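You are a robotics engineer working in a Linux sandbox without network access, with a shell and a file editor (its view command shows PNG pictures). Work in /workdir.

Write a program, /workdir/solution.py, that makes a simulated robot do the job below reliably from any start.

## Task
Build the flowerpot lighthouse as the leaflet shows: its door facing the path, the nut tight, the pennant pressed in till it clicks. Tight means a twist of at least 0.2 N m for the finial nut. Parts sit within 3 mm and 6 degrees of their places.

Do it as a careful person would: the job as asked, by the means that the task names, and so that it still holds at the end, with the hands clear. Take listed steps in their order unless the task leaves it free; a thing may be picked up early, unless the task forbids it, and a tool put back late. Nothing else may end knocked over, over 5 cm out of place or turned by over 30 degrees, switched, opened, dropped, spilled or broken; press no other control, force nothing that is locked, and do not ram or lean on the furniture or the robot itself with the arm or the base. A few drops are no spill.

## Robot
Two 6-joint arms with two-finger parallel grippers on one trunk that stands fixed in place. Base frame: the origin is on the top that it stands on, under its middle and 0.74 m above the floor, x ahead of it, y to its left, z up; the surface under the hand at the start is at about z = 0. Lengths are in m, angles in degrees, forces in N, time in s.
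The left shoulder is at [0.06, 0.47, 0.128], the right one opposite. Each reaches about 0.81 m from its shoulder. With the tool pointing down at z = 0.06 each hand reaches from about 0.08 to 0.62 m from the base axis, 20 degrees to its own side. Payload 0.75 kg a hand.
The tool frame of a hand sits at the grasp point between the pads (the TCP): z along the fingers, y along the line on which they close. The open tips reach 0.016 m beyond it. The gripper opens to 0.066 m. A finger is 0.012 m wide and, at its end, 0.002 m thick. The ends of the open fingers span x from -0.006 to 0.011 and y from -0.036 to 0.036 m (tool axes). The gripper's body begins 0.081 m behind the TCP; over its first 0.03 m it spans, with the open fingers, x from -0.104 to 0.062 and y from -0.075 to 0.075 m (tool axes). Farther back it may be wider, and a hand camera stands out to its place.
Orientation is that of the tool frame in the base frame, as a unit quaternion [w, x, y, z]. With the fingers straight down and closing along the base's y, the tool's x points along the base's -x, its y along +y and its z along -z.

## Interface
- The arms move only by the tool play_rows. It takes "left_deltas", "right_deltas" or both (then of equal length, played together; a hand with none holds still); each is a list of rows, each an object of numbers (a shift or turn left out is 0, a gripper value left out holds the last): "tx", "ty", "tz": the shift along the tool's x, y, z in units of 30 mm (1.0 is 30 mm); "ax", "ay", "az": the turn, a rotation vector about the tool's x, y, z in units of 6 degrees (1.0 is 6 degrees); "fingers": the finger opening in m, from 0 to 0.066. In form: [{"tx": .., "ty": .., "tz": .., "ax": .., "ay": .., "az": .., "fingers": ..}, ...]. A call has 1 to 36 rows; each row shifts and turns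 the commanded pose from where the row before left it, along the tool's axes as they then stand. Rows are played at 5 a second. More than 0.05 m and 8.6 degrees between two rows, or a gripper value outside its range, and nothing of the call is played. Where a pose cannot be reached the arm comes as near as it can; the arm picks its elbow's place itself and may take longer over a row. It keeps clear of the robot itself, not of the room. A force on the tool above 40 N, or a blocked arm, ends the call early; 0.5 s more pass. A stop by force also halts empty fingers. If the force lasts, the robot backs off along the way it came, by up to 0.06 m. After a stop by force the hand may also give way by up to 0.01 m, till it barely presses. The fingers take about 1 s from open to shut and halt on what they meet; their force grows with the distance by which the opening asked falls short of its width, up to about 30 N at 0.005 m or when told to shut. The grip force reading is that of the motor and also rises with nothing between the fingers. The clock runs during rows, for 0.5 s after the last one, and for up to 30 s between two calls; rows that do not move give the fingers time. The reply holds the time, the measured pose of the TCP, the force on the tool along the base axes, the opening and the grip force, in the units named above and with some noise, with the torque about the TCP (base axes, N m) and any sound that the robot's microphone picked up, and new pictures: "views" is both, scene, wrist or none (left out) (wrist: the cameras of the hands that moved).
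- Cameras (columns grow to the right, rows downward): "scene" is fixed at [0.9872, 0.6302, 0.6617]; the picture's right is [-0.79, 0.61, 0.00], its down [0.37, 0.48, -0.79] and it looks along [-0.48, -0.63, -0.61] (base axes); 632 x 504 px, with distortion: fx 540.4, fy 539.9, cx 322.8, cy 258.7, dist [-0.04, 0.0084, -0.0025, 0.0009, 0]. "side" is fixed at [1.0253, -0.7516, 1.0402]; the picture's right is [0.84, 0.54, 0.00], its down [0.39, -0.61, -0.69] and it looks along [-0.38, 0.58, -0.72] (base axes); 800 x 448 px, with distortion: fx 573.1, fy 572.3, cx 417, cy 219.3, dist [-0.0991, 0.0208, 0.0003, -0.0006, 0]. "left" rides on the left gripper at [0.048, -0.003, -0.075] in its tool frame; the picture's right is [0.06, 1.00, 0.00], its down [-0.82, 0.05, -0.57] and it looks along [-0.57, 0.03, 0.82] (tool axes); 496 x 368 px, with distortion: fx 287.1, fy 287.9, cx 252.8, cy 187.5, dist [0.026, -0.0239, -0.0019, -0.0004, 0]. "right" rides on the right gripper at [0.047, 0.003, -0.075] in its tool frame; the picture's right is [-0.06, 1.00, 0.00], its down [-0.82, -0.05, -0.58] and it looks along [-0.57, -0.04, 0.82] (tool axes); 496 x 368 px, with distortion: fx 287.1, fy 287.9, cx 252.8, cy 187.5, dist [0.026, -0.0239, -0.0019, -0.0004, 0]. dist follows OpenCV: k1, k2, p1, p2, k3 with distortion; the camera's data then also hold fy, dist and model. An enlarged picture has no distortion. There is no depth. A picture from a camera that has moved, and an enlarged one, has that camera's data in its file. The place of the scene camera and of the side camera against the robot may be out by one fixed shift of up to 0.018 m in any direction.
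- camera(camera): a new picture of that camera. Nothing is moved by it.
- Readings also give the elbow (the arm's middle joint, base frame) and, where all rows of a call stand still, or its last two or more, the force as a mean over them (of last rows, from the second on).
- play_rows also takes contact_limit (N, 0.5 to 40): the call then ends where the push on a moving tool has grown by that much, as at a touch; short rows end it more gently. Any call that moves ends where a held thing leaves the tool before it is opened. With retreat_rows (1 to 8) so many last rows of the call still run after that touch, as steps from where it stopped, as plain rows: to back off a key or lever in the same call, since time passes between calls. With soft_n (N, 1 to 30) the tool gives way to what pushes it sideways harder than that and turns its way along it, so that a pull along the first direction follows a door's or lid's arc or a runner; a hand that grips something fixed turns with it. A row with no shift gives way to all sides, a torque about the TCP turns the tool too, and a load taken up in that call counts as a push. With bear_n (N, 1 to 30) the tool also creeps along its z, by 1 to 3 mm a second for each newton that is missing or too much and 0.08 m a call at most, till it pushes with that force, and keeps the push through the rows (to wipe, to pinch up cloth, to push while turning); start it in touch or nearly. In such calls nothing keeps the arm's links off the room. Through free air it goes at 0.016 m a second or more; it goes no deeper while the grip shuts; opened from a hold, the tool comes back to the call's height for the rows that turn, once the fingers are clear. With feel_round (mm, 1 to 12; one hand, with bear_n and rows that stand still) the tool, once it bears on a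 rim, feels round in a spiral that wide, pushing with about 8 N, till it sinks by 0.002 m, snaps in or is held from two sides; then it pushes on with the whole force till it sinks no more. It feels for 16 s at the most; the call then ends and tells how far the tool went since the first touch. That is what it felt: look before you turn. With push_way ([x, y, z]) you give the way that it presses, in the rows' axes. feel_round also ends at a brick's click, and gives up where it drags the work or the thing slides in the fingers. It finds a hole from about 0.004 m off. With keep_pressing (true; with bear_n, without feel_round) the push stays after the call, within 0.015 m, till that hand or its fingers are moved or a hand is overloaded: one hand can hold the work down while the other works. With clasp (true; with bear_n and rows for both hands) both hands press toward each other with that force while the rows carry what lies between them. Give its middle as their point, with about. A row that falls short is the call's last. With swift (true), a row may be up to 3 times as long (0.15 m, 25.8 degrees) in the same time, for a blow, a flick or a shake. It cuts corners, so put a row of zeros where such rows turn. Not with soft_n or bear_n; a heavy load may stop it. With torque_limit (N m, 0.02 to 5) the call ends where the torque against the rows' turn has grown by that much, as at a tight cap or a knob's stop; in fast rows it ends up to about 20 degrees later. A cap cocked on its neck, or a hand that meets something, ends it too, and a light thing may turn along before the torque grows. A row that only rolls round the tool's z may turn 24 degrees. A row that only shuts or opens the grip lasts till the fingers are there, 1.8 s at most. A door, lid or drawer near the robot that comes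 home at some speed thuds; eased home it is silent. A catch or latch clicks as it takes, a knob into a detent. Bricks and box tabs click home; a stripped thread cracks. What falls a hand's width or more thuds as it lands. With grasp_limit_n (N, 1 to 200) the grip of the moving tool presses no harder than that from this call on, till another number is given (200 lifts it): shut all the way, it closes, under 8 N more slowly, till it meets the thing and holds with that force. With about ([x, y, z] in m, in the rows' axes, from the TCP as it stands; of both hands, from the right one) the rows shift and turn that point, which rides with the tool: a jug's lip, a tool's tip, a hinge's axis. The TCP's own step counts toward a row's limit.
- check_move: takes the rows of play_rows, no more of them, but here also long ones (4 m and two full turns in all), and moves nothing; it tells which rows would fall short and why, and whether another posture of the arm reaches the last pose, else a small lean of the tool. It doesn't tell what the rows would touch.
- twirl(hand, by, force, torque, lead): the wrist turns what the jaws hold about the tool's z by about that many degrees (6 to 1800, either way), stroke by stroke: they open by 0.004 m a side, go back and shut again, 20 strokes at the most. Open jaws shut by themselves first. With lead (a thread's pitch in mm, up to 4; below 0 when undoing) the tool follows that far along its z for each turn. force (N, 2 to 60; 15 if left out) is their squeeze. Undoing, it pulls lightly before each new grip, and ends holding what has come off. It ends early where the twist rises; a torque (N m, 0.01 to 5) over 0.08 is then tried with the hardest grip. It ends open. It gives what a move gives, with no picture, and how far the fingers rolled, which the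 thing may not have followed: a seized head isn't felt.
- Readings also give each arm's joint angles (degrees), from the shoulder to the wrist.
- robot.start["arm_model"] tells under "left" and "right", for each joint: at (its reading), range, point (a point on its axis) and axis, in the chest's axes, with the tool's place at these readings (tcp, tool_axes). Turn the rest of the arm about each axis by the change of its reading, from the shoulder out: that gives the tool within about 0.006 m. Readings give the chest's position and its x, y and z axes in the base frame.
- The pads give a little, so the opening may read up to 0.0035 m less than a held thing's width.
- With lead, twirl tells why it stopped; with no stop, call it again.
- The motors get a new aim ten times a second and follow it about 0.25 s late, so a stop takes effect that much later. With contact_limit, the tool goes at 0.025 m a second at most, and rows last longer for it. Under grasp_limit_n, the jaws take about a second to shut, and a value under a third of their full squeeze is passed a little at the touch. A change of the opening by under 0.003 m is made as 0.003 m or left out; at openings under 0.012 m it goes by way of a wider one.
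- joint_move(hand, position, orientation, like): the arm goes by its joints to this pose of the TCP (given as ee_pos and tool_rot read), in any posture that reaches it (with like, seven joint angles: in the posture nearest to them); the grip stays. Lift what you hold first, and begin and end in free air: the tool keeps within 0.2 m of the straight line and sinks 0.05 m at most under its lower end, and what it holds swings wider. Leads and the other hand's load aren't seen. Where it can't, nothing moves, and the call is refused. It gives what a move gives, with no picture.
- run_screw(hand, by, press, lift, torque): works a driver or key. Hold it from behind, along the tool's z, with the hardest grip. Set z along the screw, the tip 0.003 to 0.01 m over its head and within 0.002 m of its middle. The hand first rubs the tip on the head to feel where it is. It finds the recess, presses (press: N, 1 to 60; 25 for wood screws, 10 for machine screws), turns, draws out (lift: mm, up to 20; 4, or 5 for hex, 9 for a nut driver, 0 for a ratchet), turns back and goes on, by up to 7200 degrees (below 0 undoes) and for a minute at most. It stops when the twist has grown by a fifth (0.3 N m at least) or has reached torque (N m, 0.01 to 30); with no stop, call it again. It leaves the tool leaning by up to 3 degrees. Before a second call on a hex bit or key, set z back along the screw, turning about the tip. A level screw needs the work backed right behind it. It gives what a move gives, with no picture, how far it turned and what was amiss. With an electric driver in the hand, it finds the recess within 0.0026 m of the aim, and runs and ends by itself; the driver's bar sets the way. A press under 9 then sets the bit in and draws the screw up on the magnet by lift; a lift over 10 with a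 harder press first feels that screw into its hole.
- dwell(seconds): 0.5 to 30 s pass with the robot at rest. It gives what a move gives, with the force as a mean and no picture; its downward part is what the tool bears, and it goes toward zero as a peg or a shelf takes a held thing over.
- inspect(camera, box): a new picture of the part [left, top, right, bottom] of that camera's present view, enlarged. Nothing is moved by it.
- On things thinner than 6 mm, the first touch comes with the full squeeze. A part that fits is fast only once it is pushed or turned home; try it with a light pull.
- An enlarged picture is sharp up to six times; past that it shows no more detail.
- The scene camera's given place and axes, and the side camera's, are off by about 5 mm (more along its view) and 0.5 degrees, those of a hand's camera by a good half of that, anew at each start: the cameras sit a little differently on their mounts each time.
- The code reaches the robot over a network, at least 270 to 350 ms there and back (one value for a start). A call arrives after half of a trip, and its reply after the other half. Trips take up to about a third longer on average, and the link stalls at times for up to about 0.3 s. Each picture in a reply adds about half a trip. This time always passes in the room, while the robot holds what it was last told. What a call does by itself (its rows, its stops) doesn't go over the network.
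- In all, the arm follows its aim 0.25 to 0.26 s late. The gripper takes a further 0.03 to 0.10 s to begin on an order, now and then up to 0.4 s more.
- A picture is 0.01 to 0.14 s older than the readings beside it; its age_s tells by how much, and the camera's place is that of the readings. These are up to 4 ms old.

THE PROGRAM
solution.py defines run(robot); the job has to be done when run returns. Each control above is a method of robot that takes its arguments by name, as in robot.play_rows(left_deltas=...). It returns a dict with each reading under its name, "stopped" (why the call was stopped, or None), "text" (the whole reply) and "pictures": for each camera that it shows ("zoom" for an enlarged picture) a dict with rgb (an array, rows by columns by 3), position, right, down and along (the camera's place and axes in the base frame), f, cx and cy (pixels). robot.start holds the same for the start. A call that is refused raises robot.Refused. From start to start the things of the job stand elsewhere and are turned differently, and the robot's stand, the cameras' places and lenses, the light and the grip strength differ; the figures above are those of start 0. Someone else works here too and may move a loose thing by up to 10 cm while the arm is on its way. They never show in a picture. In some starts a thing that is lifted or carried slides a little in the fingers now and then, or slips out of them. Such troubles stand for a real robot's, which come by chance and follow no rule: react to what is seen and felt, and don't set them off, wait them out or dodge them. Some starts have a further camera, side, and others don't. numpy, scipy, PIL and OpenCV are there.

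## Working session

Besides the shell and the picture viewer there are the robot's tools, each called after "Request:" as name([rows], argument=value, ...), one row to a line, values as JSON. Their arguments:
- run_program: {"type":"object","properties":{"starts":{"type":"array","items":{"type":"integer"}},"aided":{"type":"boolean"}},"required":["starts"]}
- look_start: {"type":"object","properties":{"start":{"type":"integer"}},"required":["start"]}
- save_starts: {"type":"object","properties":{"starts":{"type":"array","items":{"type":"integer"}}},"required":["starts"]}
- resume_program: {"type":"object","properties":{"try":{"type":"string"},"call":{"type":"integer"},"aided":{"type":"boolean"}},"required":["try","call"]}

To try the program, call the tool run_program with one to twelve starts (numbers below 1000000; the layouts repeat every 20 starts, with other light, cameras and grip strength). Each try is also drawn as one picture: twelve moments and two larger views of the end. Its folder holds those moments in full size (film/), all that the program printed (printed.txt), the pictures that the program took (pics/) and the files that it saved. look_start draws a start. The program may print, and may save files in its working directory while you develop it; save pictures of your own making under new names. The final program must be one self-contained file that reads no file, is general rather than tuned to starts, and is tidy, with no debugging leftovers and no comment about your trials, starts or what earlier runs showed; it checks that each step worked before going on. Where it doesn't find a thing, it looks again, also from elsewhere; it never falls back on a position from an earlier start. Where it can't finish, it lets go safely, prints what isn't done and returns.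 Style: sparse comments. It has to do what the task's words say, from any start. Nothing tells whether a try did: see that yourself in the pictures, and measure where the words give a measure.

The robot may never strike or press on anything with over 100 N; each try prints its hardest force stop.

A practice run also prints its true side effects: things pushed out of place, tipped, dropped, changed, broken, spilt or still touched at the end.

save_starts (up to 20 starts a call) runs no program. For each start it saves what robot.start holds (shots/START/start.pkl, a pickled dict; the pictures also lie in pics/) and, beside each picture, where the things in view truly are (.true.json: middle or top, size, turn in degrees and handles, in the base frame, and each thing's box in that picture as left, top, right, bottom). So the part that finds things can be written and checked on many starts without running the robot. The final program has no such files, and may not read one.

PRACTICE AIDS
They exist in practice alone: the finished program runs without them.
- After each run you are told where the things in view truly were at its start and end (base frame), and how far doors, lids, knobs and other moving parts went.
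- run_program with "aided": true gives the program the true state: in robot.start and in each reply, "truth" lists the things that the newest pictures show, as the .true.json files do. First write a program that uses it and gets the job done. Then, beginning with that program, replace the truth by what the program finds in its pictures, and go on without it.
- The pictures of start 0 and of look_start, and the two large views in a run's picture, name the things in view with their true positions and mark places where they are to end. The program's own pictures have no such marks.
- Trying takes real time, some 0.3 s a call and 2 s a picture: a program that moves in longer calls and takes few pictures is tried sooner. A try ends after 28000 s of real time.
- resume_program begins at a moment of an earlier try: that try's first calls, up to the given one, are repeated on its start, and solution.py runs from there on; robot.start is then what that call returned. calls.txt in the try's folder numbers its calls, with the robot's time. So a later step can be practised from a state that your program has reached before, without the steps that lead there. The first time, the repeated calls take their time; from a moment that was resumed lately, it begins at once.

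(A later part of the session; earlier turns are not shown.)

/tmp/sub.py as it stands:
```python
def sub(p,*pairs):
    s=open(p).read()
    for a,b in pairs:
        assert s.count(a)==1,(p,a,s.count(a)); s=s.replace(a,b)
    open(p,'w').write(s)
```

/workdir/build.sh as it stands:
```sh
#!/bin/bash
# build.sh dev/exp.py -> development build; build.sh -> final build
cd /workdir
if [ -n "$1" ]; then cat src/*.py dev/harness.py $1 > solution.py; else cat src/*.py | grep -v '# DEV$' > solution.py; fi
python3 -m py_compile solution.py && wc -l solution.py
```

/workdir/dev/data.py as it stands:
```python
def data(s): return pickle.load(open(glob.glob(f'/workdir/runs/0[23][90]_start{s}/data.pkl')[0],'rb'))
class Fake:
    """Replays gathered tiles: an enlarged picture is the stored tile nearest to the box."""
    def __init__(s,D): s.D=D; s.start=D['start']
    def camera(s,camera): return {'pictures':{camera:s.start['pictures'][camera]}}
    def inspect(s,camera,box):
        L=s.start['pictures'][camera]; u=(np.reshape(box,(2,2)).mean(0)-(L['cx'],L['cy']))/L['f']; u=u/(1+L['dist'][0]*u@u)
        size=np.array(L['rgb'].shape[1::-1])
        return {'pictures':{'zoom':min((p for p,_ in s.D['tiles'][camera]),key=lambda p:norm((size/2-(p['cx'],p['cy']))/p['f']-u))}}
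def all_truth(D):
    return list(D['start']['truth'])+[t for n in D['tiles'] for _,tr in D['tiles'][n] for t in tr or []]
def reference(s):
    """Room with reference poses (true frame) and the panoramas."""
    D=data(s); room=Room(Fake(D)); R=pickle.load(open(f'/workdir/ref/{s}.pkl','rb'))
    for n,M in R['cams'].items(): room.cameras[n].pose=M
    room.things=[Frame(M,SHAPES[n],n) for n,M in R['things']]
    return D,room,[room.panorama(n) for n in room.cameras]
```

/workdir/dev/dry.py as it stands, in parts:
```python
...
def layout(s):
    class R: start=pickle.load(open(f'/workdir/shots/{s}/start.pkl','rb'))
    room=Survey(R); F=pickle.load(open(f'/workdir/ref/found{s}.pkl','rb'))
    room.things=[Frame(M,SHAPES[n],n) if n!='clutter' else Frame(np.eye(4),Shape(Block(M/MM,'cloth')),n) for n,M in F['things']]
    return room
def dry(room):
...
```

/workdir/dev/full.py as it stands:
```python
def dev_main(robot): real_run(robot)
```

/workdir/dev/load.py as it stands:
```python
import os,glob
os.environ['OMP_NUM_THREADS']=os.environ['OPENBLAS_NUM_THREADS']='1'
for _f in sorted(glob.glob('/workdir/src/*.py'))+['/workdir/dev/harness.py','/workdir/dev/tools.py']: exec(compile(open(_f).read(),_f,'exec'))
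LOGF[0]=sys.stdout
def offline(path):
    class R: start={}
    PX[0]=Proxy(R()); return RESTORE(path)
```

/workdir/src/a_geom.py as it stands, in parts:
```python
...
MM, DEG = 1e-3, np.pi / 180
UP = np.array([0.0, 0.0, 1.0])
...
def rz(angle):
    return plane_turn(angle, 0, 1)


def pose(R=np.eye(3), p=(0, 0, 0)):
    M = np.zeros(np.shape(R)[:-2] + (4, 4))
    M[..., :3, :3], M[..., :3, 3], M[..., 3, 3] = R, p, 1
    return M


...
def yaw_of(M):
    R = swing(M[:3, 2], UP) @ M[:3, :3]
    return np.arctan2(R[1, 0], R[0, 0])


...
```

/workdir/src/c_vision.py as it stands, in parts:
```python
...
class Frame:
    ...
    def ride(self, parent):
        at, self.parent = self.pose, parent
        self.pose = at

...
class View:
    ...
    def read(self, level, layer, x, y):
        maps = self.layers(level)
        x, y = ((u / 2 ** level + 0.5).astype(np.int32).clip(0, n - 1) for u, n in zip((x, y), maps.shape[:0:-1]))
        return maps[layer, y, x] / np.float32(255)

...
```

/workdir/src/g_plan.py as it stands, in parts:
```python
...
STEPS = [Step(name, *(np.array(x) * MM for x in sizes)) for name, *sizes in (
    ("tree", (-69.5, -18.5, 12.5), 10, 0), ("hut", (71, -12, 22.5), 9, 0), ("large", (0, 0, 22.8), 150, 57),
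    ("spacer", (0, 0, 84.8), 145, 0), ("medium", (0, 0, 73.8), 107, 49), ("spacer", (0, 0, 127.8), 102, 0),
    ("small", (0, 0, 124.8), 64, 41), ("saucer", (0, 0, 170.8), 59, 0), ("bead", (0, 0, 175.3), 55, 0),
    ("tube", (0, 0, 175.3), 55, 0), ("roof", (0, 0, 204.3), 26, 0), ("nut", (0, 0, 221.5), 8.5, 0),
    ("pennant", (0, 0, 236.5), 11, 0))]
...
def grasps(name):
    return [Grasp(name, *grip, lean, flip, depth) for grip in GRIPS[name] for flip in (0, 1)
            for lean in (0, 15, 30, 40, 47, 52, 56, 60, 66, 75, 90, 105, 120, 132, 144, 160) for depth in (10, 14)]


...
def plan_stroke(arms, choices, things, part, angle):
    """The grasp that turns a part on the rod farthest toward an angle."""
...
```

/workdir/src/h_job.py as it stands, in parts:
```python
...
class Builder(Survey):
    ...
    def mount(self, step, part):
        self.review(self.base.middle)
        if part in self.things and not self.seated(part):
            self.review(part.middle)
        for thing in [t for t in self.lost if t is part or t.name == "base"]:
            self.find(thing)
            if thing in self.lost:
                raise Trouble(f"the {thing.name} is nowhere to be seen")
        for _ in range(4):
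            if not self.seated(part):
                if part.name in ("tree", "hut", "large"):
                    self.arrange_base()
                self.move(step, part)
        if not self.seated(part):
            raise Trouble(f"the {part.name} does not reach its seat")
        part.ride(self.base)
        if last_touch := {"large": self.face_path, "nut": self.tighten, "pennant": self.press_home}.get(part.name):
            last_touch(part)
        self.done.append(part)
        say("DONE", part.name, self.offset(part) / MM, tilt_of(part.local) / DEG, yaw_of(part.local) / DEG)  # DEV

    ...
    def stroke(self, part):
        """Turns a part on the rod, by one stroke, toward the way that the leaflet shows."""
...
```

```bash
cd /workdir && cat dev/mock.py; cat dev/sub.py; tail -30 /tmp/mock/log0.txt; echo; tail -30 /tmp/mock/log3.txt; ps aux | grep python | head
```

```text
__name__='x'; exec(open('/workdir/dev/dry.py').read())
os.makedirs('/tmp/mock',exist_ok=True); os.chdir('/tmp/mock')
class Mock:
    class Refused(Exception): pass
    def __init__(s,start): s.start=start; s.rep=dict(start); s.B=None; s.cmd={}; s.m={}; s.t=0
    def out(s,arm,q):
        s.cmd[arm.name]=q; m=s.m.get(arm.name,q)+SAG*arm.nominal.weight(q)-arm.push@arm.nominal.jacobian(q)[:3]/STIFFNESS
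        s.rep.update({arm.name+'_joint angles':np.insert(m/DEG,2,0),arm.name+'_ee_pos':arm.nominal.tool(m)[:3,3],arm.name+'_ft_force':-arm.push,'stopped':None,'clock':s.t,'heard':'snap' if arm.push[2]<-14 else ''}); return dict(s.rep)
    def play_rows(s,**k):
        arm=s.B.arms['right_deltas' in k]; q=s.cmd.get(arm.name,arm.aim); M=arm.nominal.tool(q); rows=k[arm.name+'_deltas']; s.t+=0.9+0.2*len(rows)
        for r in rows:
            d=np.array([r[x] for x in('tx','ty','tz','ax','ay','az')])
            if norm(d[:3])>0.05/0.03 or norm(d[3:])>8.6/6: raise s.Refused(str(d))
            M=M@pose(rot(d[3:]*6*DEG),d[:3]*0.03); q=arm.nominal.refine(M,q,4); s.m[arm.name]=np.clip(s.m.get(arm.name,q),q-SLACK,q+SLACK)
            if 'fingers' in r:
                f=r['fingers']; tip=carry(arm.hand.pose,np.array([[0.0034,0,0.012]]))
                if f==0 and (near:=[t for t in s.B.named('base',*PARTS) if t.distance(tip)[0]<0.006 or t is s.B.todo[0][1] and norm(t.middle-tip)<0.035]):
                    g=s.B.plan.grasp; f=0.0232 if g.name=='nut' else g.span(s.B.plan.turn)
                s.rep[arm.name+'_opening']=f
        nut=s.B.named('nut')[0]
        if nut.parent is s.B.base and 0.02<s.rep[arm.name+'_opening']<0.027 and len(rows)>5 and 'nut'==s.B.todo[0][1].name:
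            if s.B.offset(nut)[2]>0: nut.local=shifted(nut.local,-UP*0.0003)
            else: s.rep[arm.name+'_opening']+=0.0007
        return s.out(arm,q)
    def joint_move(s,hand,position,orientation,like):
        arm=s.B.arms[hand=='right']; return s.out(arm,arm.nominal.refine(pose(Rotation.from_quat(np.roll(orientation,-1)).as_matrix(),position),np.delete(like,2)*DEG,6))
def mock_observe(self,arm,point,loose,radius=0):
    p=arm.held
    if p and p.name in('nut','pennant') and norm(self.offset(p)[:2])<0.003 and self.offset(p)[2]<0.0067: p.pose=shifted(p.pose,UP*(0.0067-self.offset(p)[2]))
    return [type('V',(),{'frozen':lambda s:s})()]
Builder.observe=mock_observe; Builder.review=lambda *a:None; Builder.watch=lambda *a:[]
calls=[0]
def find_door(pot,views,others): calls[0]+=1; return calls[0]!=3
JOINTS=CHECK=lambda *a:None
for s in map(int,sys.argv[1:]):
    M=Mock(pickle.load(open(f'/workdir/shots/{s}/start.pkl','rb'))); PX[0]=Proxy(M); B=M.B=Builder(PX[0]); calls[0]=0
    def survey(): 
        B.things=layout(s).things
        for a in B.arms: B.park(a)
    B.survey=survey; LOGF[0]=open(f'log{s}.txt','w'); t0=time.process_time()
    try: B.build()
    except Exception: print(traceback.format_exc()[-700:])
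    print(s,'left',[p.name for _,p in B.todo],'clock',round(M.t),'calls',PX[0].n,'cpu',round(time.process_time()-t0),flush=True)
def sub(p,*pairs):
    s=open(p).read()
    for a,b in pairs:
        assert s.count(a)==1,(p,a,s.count(a)); s=s.replace(a,b)
    open(p,'w').write(s)
[220 665s]    wind [0.   0.   2.46] [23.2 23.2] 0.0 [-0. -0. -0.] [ 0. -1. -1.] [] []
[224 682s]    wind [0.   0.   2.16] [23.2 23.2] 0.0 [-0. -0. -0.] [ 0. -1. -1.] [] []
[228 700s]    wind [0.   0.   1.86] [23.2 23.2] 0.0 [-0. -0. -0.] [ 0. -1. -1.] [] []
[232 717s]    wind [0.   0.   1.56] [23.2 23.2] 0.0 [-0. -0. -0.] [ 0. -1. -1.] [] []
[236 735s]    wind [0.   0.   1.26] [23.2 23.2] 0.0 [-0. -0. -0.] [ 0. -1. -1.] [] []
[240 753s]    wind [0.   0.   0.96] [23.2 23.2] 0.0 [-0. -0. -0.] [ 0. -1. -1.] [] []
[247 776s]    wind [ 0.    0.   -0.24] [23.2 23.2 23.2 23.2 23.2] 0.0 [-0. -0. -0.] [ 0. -1. -1.] [] []
[254 799s]    wind [ 0.    0.   -0.24] [23.2 23.9 24.6 25.3 26. ] 0.0 [-0. -0. -0.] [ 0. -1. -1.] [] []
[261 822s]    wind [ 0.    0.   -0.24] [23.2 23.9 24.6 25.3 26. ] 0.0 [-0. -0. -0.] [ 0. -1. -1.] [] []
[266 836s] DONE nut [ 0.    0.   -0.24] 0.0 0.0
[266 836s] PLAN pennant left 0.7 lean 90 0 17.0 274 290 [450.16 -47.7  236.5 ]
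[270 851s]    at grasp [-0.01  0.   -0.03  0.    0.   -0.  ] [-0. -0. -0.]
[271 853s]    shut 13.0 13.0 [-0. -0. -0.] 0.0
[274 865s]    seen [-0.02 -0.01 20.14] 0.02134068944566639 [-0. -0. -0.]
[276 869s]    seen [-0.    0.14  4.78] 0.49115042262961484 [-0. -0. -0.]
[277 872s]    seen [-0.  -0.  -4.3] 0.0002564648494470158 [-0. -0. -0.]
[278 874s]    push 3 [-0.02  0.22  7.37 -0.75 -0.37  0.04] [0. 0. 3.] 
[279 876s]    push 5 [-0.02  0.21  7.32 -0.74 -0.38  0.03] [0. 0. 5.] 
[280 877s]    push 7 [-0.03  0.2   7.25 -0.72 -0.38  0.03] [0. 0. 7.] 
[281 879s]    push 9 [-0.05  0.19  7.15 -0.69 -0.39  0.02] [0. 0. 9.] 
[282 881s]    push 11 [-0.08  0.17  7.02 -0.65 -0.41  0.01] [ 0.  0. 11.] 
[283 884s]    seat [-0.11  0.12 -6.54] [-0. -0. -0.]
[286 889s]    left at [-0.11  0.12 -6.54] 1.368096824896973
[286 889s] TROUBLE no hand can turn the pennant ['persist', 'mount', 'press_home', 'stroke', 'plan_stroke']
[289 899s] TROUBLE no hand can turn the pennant ['persist', 'mount', 'press_home', 'stroke', 'plan_stroke']
[291 902s] TROUBLE no hand can turn the pennant ['persist', 'mount', 'press_home', 'stroke', 'plan_stroke']
[293 905s] TROUBLE no hand can turn the pennant ['persist', 'mount', 'press_home', 'stroke', 'plan_stroke']
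[295 908s] TROUBLE no hand can turn the pennant ['persist', 'mount', 'press_home', 'stroke', 'plan_stroke']
[297 911s] TROUBLE no hand can turn the pennant ['persist', 'mount', 'press_home', 'stroke', 'plan_stroke']
[299 914s] TROUBLE no hand can turn the pennant ['persist', 'mount', 'press_home', 'stroke', 'plan_stroke']

[244 756s]    wind [-0.   0.   2.5] [23.2 23.2] 0.0 [-0. -0. -0.] [ 0.  0. -1.] [] []
[248 773s]    wind [-0.   0.   2.2] [23.2 23.2] 0.0 [-0. -0. -0.] [ 0.  0. -1.] [] []
[252 791s]    wind [-0.   0.   1.9] [23.2 23.2] 0.0 [-0. -0. -0.] [ 0.  0. -1.] [] []
[256 809s]    wind [-0.   0.   1.6] [23.2 23.2] 0.0 [-0. -0. -0.] [ 0.  0. -1.] [] []
[260 826s]    wind [-0.   0.   1.3] [23.2 23.2] 0.0 [-0. -0. -0.] [ 0.  0. -1.] [] []
[264 844s]    wind [-0.  0.  1.] [23.2 23.2] 0.0 [-0. -0. -0.] [ 0.  0. -1.] [] []
[271 867s]    wind [-0.   0.  -0.2] [23.2 23.2 23.2 23.2 23.2] 0.0 [-0. -0. -0.] [ 0.  0. -1.] [] []
[278 890s]    wind [-0.   0.  -0.2] [23.2 23.9 24.6 25.3 26. ] 0.0 [-0. -0. -0.] [ 0.  0. -1.] [] []
[285 914s]    wind [-0.   0.  -0.2] [23.2 23.9 24.6 25.3 26. ] 0.0 [-0. -0. -0.] [ 0.  0. -1.] [] []
[290 928s] DONE nut [-0.   0.  -0.2] 0.0 0.0
[290 928s] PLAN pennant left 1.9 lean 90 0 17.0 283 210 [387.56 -59.97 236.5 ]
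[294 943s]    at grasp [-0.01  0.   -0.03  0.    0.   -0.  ] [-0. -0. -0.]
[295 944s]    shut 13.0 13.0 [-0. -0. -0.] 0.0
[297 954s]    seen [ 0.   -0.02 20.13] 0.021778582044769533 [-0. -0. -0.]
[299 957s]    seen [0.11 0.1  4.65] 0.453764327792241 [-0. -0. -0.]
[300 960s]    seen [-0.  -0.  -4.3] 0.00019715702185301863 [-0. -0. -0.]
[301 962s]    push 3 [-0.22 -0.01  7.15 -0.63 -0.56 -0.06] [0. 0. 3.] 
[302 964s]    push 5 [-0.22 -0.01  7.11 -0.62 -0.56 -0.05] [0. 0. 5.] 
[303 966s]    push 7 [-0.2  -0.01  7.05 -0.62 -0.55 -0.05] [0. 0. 7.] 
[304 968s]    push 9 [-0.19  0.    6.97 -0.62 -0.53 -0.05] [0. 0. 9.] 
[305 970s]    push 11 [-0.17  0.02  6.85 -0.61 -0.5  -0.04] [ 0.  0. 11.] 
[306 973s]    seat [ 0.31  0.04 -6.21] [-0. -0. -0.]
[309 978s]    left at [ 0.31  0.04 -6.21] 1.3692836971621696
[309 978s] TROUBLE no hand can turn the pennant ['persist', 'mount', 'press_home', 'stroke', 'plan_stroke']
[312 987s] TROUBLE no hand can turn the pennant ['persist', 'mount', 'press_home', 'stroke', 'plan_stroke']
[314 990s] TROUBLE no hand can turn the pennant ['persist', 'mount', 'press_home', 'stroke', 'plan_stroke']
[316 993s] TROUBLE no hand can turn the pennant ['persist', 'mount', 'press_home', 'stroke', 'plan_stroke']
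[318 996s] TROUBLE no hand can turn the pennant ['persist', 'mount', 'press_home', 'stroke', 'plan_stroke']
[320 999s] TROUBLE no hand can turn the pennant ['persist', 'mount', 'press_home', 'stroke', 'plan_stroke']
[322 1002s] TROUBLE no hand can turn the pennant ['persist', 'mount', 'press_home', 'stroke', 'plan_stroke']
agent     6672  0.0  0.0   4320  2636 ?        S    12:17   0:00 grep python
```

```bash
cd /workdir && cat src/a_geom.py | sed -n 1,277p
```

```text
"""Builds the flowerpot lighthouse with two leaning hands, guided by shape models fitted to the pictures."""
import collections
import contextlib
import functools
import itertools

import cv2
import numpy as np
from scipy.linalg import block_diag
from scipy.spatial import ConvexHull
from scipy.spatial.transform import Rotation

cv2.setNumThreads(1)
MM, DEG = 1e-3, np.pi / 180
UP = np.array([0.0, 0.0, 1.0])
RNG = np.random.default_rng(0)
norm, inv = np.linalg.norm, np.linalg.inv


class Trouble(Exception):
    """A step did not work out."""


# ---------------------------------------------------------------- poses

def plane_turn(angle, i, j):
    R = np.zeros(np.shape(angle) + (3, 3))
    R[..., i, i] = R[..., j, j] = np.cos(angle)
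    R[..., j, i] = np.sin(angle)
    R[..., i, j], R[..., 3 - i - j, 3 - i - j] = -R[..., j, i], 1
    return R


def ry(angle):
    return plane_turn(angle, 2, 0)


def rz(angle):
    return plane_turn(angle, 0, 1)


def pose(R=np.eye(3), p=(0, 0, 0)):
    M = np.zeros(np.shape(R)[:-2] + (4, 4))
    M[..., :3, :3], M[..., :3, 3], M[..., 3, 3] = R, p, 1
    return M


def rot(v):
    return cv2.Rodrigues(np.asarray(v, float))[0]


def rotvec(R):
    return Rotation.from_matrix(R).as_rotvec()


def unit(v):
    return v / (norm(v, axis=-1, keepdims=True) + 1e-12)


def wrap(a):
    return (a + np.pi) % (2 * np.pi) - np.pi


def carry(M, points):
    return points @ M[:3, :3].T + M[:3, 3]


def shifted(M, d):
    return pose(M[..., :3, :3], M[..., :3, 3] + d)


def nudged(M, d):
    """M shifted by d[:3] and turned about its own origin by d[3:], both in base axes."""
    return pose(rot(d[3:]) @ M[:3, :3], M[:3, 3] + d[:3])


def gap(A, B):
    """The nudge that takes A to B."""
    return np.r_[B[:3, 3] - A[:3, 3], rotvec(B[:3, :3] @ A[:3, :3].T)]


def turned_about(M, R, point):
    return pose(R @ M[:3, :3], point + R @ (M[:3, 3] - point))


def swing(a, b):
    """The shortest rotation that takes direction a to direction b."""
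    axis = np.cross(a, b)
    if norm(axis) < 1e-9 and a @ b < 0:
        axis = np.cross(a, [0.6, 0.8, 0.01]) * 1e-6
    return rot(unit(axis) * np.arctan2(norm(axis), a @ b))


def tilt_of(M):
    return np.arccos(np.clip(M[2, 2], -1, 1))


def yaw_of(M):
    R = swing(M[:3, 2], UP) @ M[:3, :3]
    return np.arctan2(R[1, 0], R[0, 0])


def grid(xs, ys, step, z=0):
    return np.array([(x, y, z) for x in np.arange(*xs, step) for y in np.arange(*ys, step)])


def spread(shift, turn):
    """Standard deviations of a nudge, from mm and degrees."""
    return np.r_[np.ones(3) * shift * MM, np.ones(3) * turn * DEG]


# ---------------------------------------------------------------- shapes

class Lathe:
    """A solid of revolution; rows of (radius, height, paint up to the next row) in mm run anticlockwise."""
    CELL, RIM = 0.25 * MM, 3 * MM

    def __init__(self, rows, at=(0, 0, 0)):
        self.rz = np.array([r[:2] for r in rows], float) * MM
        self.paint = [r[2] for r in rows]
        self.at = np.array(at, float) * MM
        self.step = np.roll(self.rz, -1, 0) - self.rz
        self.normal = unit(self.step[:, ::-1] * [1, -1])
        self.real = self.rz[:, 0] + np.roll(self.rz[:, 0], -1) > 0
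        bend = np.sum(self.normal * np.roll(self.normal, 1, 0), 1)
        self.crease = (bend < np.cos(38 * DEG)) | (np.array(self.paint) != np.roll(self.paint, 1))
        self.low = np.array([0, self.rz[:, 1].min() - self.RIM])
        self.field = None
        r = self.rz[:, 0].max()
        self.box = self.at + [[-r, -r, self.rz[:, 1].min()], [r, r, self.rz[:, 1].max()]]

    def distance(self, points):
        if self.field is None:
            size = np.ceil((self.rz.max(0) + self.RIM - self.low) / self.CELL).astype(int) + 1
            grid = self.low + np.stack(np.indices(size), -1) * self.CELL
            near, inside = np.full(size, 1.0), np.zeros(size, bool)
            for a, d in zip(self.rz[self.real], self.step[self.real]):
                t = np.clip((grid - a) @ d / (d @ d), 0, 1)
                near = np.minimum(near, norm(grid - a - t[..., None] * d, axis=-1))
                if d[1]:
                    t = (grid[..., 1] + 1e-7 - a[1]) / d[1]
                    inside ^= (t >= 0) & (t < 1) & (a[0] + t * d[0] > grid[..., 0])
            self.field = np.where(inside, -near, near).astype(np.float32)
        p = points - self.at
        i = np.hypot(p[..., 0], p[..., 1]) / self.CELL
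        j = (p[..., 2] - self.low[1]) / self.CELL
        ic, jc = np.minimum(i, self.field.shape[0] - 1), np.clip(j, 0, self.field.shape[1] - 1)
        return self.field[(ic + 0.5).astype(int), (jc + 0.5).astype(int)] + np.hypot(i - ic, j - jc) * self.CELL

    def outline(self, eye, pitch):
        eye = eye - self.at
        reach, side = np.hypot(eye[0], eye[1]) + 1e-9, np.arctan2(eye[1], eye[0])
        points, tangents = [], []
        for k, (r, z) in enumerate(self.rz):
            if r > 0:
                n = int(np.clip(2 * np.pi * r / pitch, 10, 120))
                a = (np.arange(n) + 0.37 * k) * 2 * np.pi / n
                f0, f1 = (m[0] * (reach * np.cos(a - side) - r) + m[1] * (eye[2] - z) > 0
                          for m in self.normal[[k - 1, k]])
                a = a[(f0 | f1) if self.crease[k] else (f0 != f1)]
                points.append(np.c_[r * np.cos(a), r * np.sin(a), 0 * a + z])
                tangents.append(np.c_[-np.sin(a), np.cos(a), 0 * a])
            (nr, nz), (dr, dz) = self.normal[k], self.step[k]
            if self.real[k] and nr > 0.05 and abs(c := (nr * r - nz * (eye[2] - z)) / (nr * reach)) < 1:
                n = int(np.hypot(dr, dz) / pitch + 0.6)
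                t = (np.arange(n) + 0.5) / max(n, 1)
                for a in (side - np.arccos(c), side + np.arccos(c)):
                    points.append(np.c_[(r + t * dr) * np.cos(a), (r + t * dr) * np.sin(a), z + t * dz])
                    tangents.append(np.tile(unit(np.array([dr * np.cos(a), dr * np.sin(a), dz])), (n, 1)))
        return np.vstack(points) + self.at, np.vstack(tangents)

    def skin(self, pitch):
        for k in np.flatnonzero(self.real):
            n = int(norm(self.step[k]) / pitch + 1)
            for r, z in self.rz[k] + np.outer((np.arange(n) + 0.5) / n, self.step[k]):
                m = int(2 * np.pi * r / pitch + 3)
                a = (np.arange(m) + z / pitch * 0.4) * 2 * np.pi / m
                out = np.c_[np.cos(a), np.sin(a), 0 * a]
                yield self.at + out * r + UP * z, out * self.normal[k, 0] + UP * self.normal[k, 1], self.paint[k]


class Block:
    """A convex solid, from its corners in mm."""

    def __init__(self, corners, paint):
        self.corners, self.paint = np.array(corners, float) * MM, paint
        hull = ConvexHull(self.corners)
        self.faces = [(self.corners[s], e[:3]) for s, e in zip(hull.simplices, hull.equations)]
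        self.box = np.array([self.corners.min(0), self.corners.max(0)])
        sides = np.c_[np.vstack([-np.eye(3), np.eye(3)]), np.r_[self.box[0], -self.box[1]]]
        self.planes = np.unique(np.vstack([hull.equations, sides]).round(7), axis=0)
        edges = [(np.delete(s, k), hull.equations[[i, j], :3]) for i, s in enumerate(hull.simplices)
                 for k, j in enumerate(hull.neighbors[i]) if i < j]
        self.edges = [(self.corners[ends], n) for ends, n in edges if n[0] @ n[1] < 0.999]

    def distance(self, points):
        return (points @ self.planes[:, :3].T + self.planes[:, 3]).max(-1)

    def outline(self, eye, pitch):
        points, tangents = [np.zeros((0, 3))], [np.zeros((0, 3))]
        for (a, b), normals in self.edges:
            front = normals @ (eye - a) > 0
            if front.sum() == 1 or front.all() and normals[0] @ normals[1] < 0.85:
                n = int(norm(b - a) / pitch + 0.4)
                points.append(a + np.outer((np.arange(n) + 0.5) / max(n, 1), b - a))
                tangents.append(np.tile(unit(b - a), (n, 1)))
        return np.vstack(points), np.vstack(tangents)

    def skin(self, pitch):
        for (a, b, c), normal in self.faces:
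            n = int(norm(np.cross(b - a, c - a)) / 2 / pitch ** 2 + 1)
            u = (0.5 + np.outer(np.arange(n) + 1, [0.7549, 0.5698])) % 1
            u[u.sum(1) > 1] = 1 - u[u.sum(1) > 1]
            yield a + u @ [b - a, c - a], np.tile(normal, (n, 1)), self.paint


class Mark:
    """A painted line on a surface, from its points in mm."""

    def __init__(self, points, normal):
        self.points, self.normal = np.array(points, float) * MM, np.array(normal, float)

    def outline(self, eye, pitch):
        steps = np.diff(self.points, axis=0)
        run = np.r_[0, np.cumsum(norm(steps, axis=1))]
        at = np.arange(pitch / 2, run[-1], pitch)
        if unit(eye - self.points[0]) @ self.normal < 0.25:
            at = at[:0]
        k = np.searchsorted(run, at) - 1
        return self.points[k] + unit(steps[k]) * (at - run[k])[:, None], unit(steps[k])


class Shape:
    def __init__(self, *solids, marks=(), clear=False):
        self.solids, self.marks, self.clear = solids, tuple(marks), clear
        boxes = np.array([s.box for s in solids])
        self.box = np.array([boxes[:, 0].min(0), boxes[:, 1].max(0)])
        self.middle, self.size = self.box.mean(0), norm(self.box[1] - self.box[0]) / 2
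        self.skins = {}

    def distance(self, points):
        return np.min([s.distance(points) for s in self.solids], 0)

    def outline(self, eye, pitch):
        return [np.vstack(x) for x in zip(*(s.outline(eye, pitch) for s in self.solids + self.marks))]

    def skin(self, pitch):
        """Points, normals and paints all over the surface."""
        if pitch not in self.skins:
            rows = [row for s in self.solids for row in s.skin(pitch)]
            points, normals = np.vstack([r[0] for r in rows]), np.vstack([r[1] for r in rows])
            paints = np.concatenate([[r[2]] * len(r[0]) for r in rows])
            bare = self.distance(points + normals * 0.5 * MM) > 0
            self.skins[pitch] = points[bare], normals[bare], paints[bare]
        return self.skins[pitch]

    def hides(self, points, eye, depth=0.3 * MM):
        hidden = np.zeros(len(points), bool)
        ray = unit(eye - points) + 1e-12
        for solid in () if self.clear else self.solids:
            ends = (solid.box[:, None] + np.array([depth, -depth])[:, None, None] - points) / ray
            near = np.maximum(ends.min(0).max(1), 0.5 * MM if depth > 0 else 2.5 * MM)
            far = np.minimum(ends.max(0).min(1), norm(eye - points, axis=1))
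            k = np.flatnonzero((far > near) & ~hidden)
            if len(k):
                t = near[k, None] + (far - near)[k, None] * np.linspace(0.02, 1, 40) ** 1.2
                hidden[k] = (solid.distance(points[k, None] + t[..., None] * ray[k, None]) < -depth).any(1)
        return hidden


def brick(xs, ys, zs, paint="black"):
    return Block(list(itertools.product(xs, ys, zs)), paint)


def oval(x, y, z, a, b):
    t = np.linspace(0, 2 * np.pi, 25)
    return Mark(np.c_[x + a * np.cos(t), y + b * np.sin(t), z + 0 * t], UP)
```

```bash
cd /workdir && cat dev/dry.py && cat > /tmp/ps.py <<'EOF'
__name__='x'; exec(open('/workdir/dev/dry.py').read())
B=layout(0)
base=B.base; base.pose=pose(rz(1.0),(0.45,-0.047,0))
used=[]
for st in STEPS:
    p=next(t for t in B.things if t.name==st.name and t not in used); used.append(p); p.ride(base); p.local=pose(p=st.seat)
pen=used[-1]
for dz in (0,-6.5):
  pen.local=pose(rz(0.5),STEPS[-1].seat+UP*dz*MM)
  try:
    r=plan_stroke(B.arms,grasps('pennant'),B.things,pen,-0.5); print(r[0].name,r[1].lean/DEG,r[1].height,r[2]/DEG,r[3]/DEG)
  except Trouble as e: print(e)
EOF
python3 /tmp/ps.py
```

```text
exec(open('/workdir/dev/load.py').read()); exec(open('/workdir/dev/data.py').read())
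def layout(s):
    class R: start=pickle.load(open(f'/workdir/shots/{s}/start.pkl','rb'))
    room=Survey(R); F=pickle.load(open(f'/workdir/ref/found{s}.pkl','rb'))
    room.things=[Frame(M,SHAPES[n],n) if n!='clutter' else Frame(np.eye(4),Shape(Block(M/MM,'cloth')),n) for n,M in F['things']]
    return room
def dry(room):
    txt=''; tot=0; done=[]
    pool=list(room.things); todo=[]
    for st in STEPS: todo.append((st,[t for t in pool if t.name==st.name][0])); pool.remove(todo[-1][1])
    for k,(st,part) in enumerate(todo):
        t0=time.process_time(); b=room.base
        for _ in range(3*(k==0)):
            c=plan_base(room.arms,room.things,b,todo[k:])
            if not c: break
            txt+=' MOVE(%s%.1f %s %d)'%(c.arm.name[0].upper(),c.cost,((c.end.at-b.pose)[:2,3]*1000).round().astype(int),round(wrap(yaw_of(c.end.at)-yaw_of(b.pose))/DEG)); b.pose=c.end.at
        if k==0: txt+=' %s'%np.array([a.reach(b.pose) for a in room.arms])
        G=seat_place(room.things,part,room.base.pose,st); P=plan_part(room.arms,room.things,part,G)
        txt+=' %s:'%st.name[:3]+('%s%.1f/%d'%(P.arm.name[0].upper(),P.cost,round(P.grasp.lean/DEG))+'+'*(P.end is not G) if P else 'NONE')+('(%.0fs)'%(time.process_time()-t0) if time.process_time()-t0>8 else '')
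        part.pose=room.base.pose@pose(p=st.seat); part.ride(room.base)
    return txt
if __name__=='__main__':
    for s in map(int,sys.argv[1:]):
        room=layout(s); b=room.base
        print(s,b.pose[:2,3],round(yaw_of(b.pose)/DEG),np.array([a.reach(b.pose) for a in room.arms]),dry(room),flush=True)
right 75.0 0.017 29.999999999999996 -29.999999999999996
no hand can turn the pennant
```

```bash
cd /workdir && python3 - <<'EOF'
exec(open('dev/sub.py').read())
sub('src/h_job.py',("""        for _ in range(4):
            if abs(yaw_of(pennant.local)) > 3.5 * DEG and not self.clicked:
                self.stroke(pennant)
""","""        for _ in range(4):
            if abs(yaw_of(pennant.local)) > 3.5 * DEG and not self.clicked:
                self.stroke(pennant)
"""))
EOF
cat l.sh; ./build.sh dev/full.py
```

```text
#!/bin/bash
# l.sh run [grep -v pattern] : compact log
grep -v "checkp" /workdir/runs/$1*/log.txt | grep -v "${2:-observe}" | sed 's/array//g; s/[()]//g; s/  */ /g; s/\[ /[/g; s/ \]/]/g; s/\(\.[0-9][0-9]\)[0-9]\{4,\}/\1/g; s/\.,/,/g; s/\.0,/,/g' | cut -c1-${3:-170}
2316 solution.py
```

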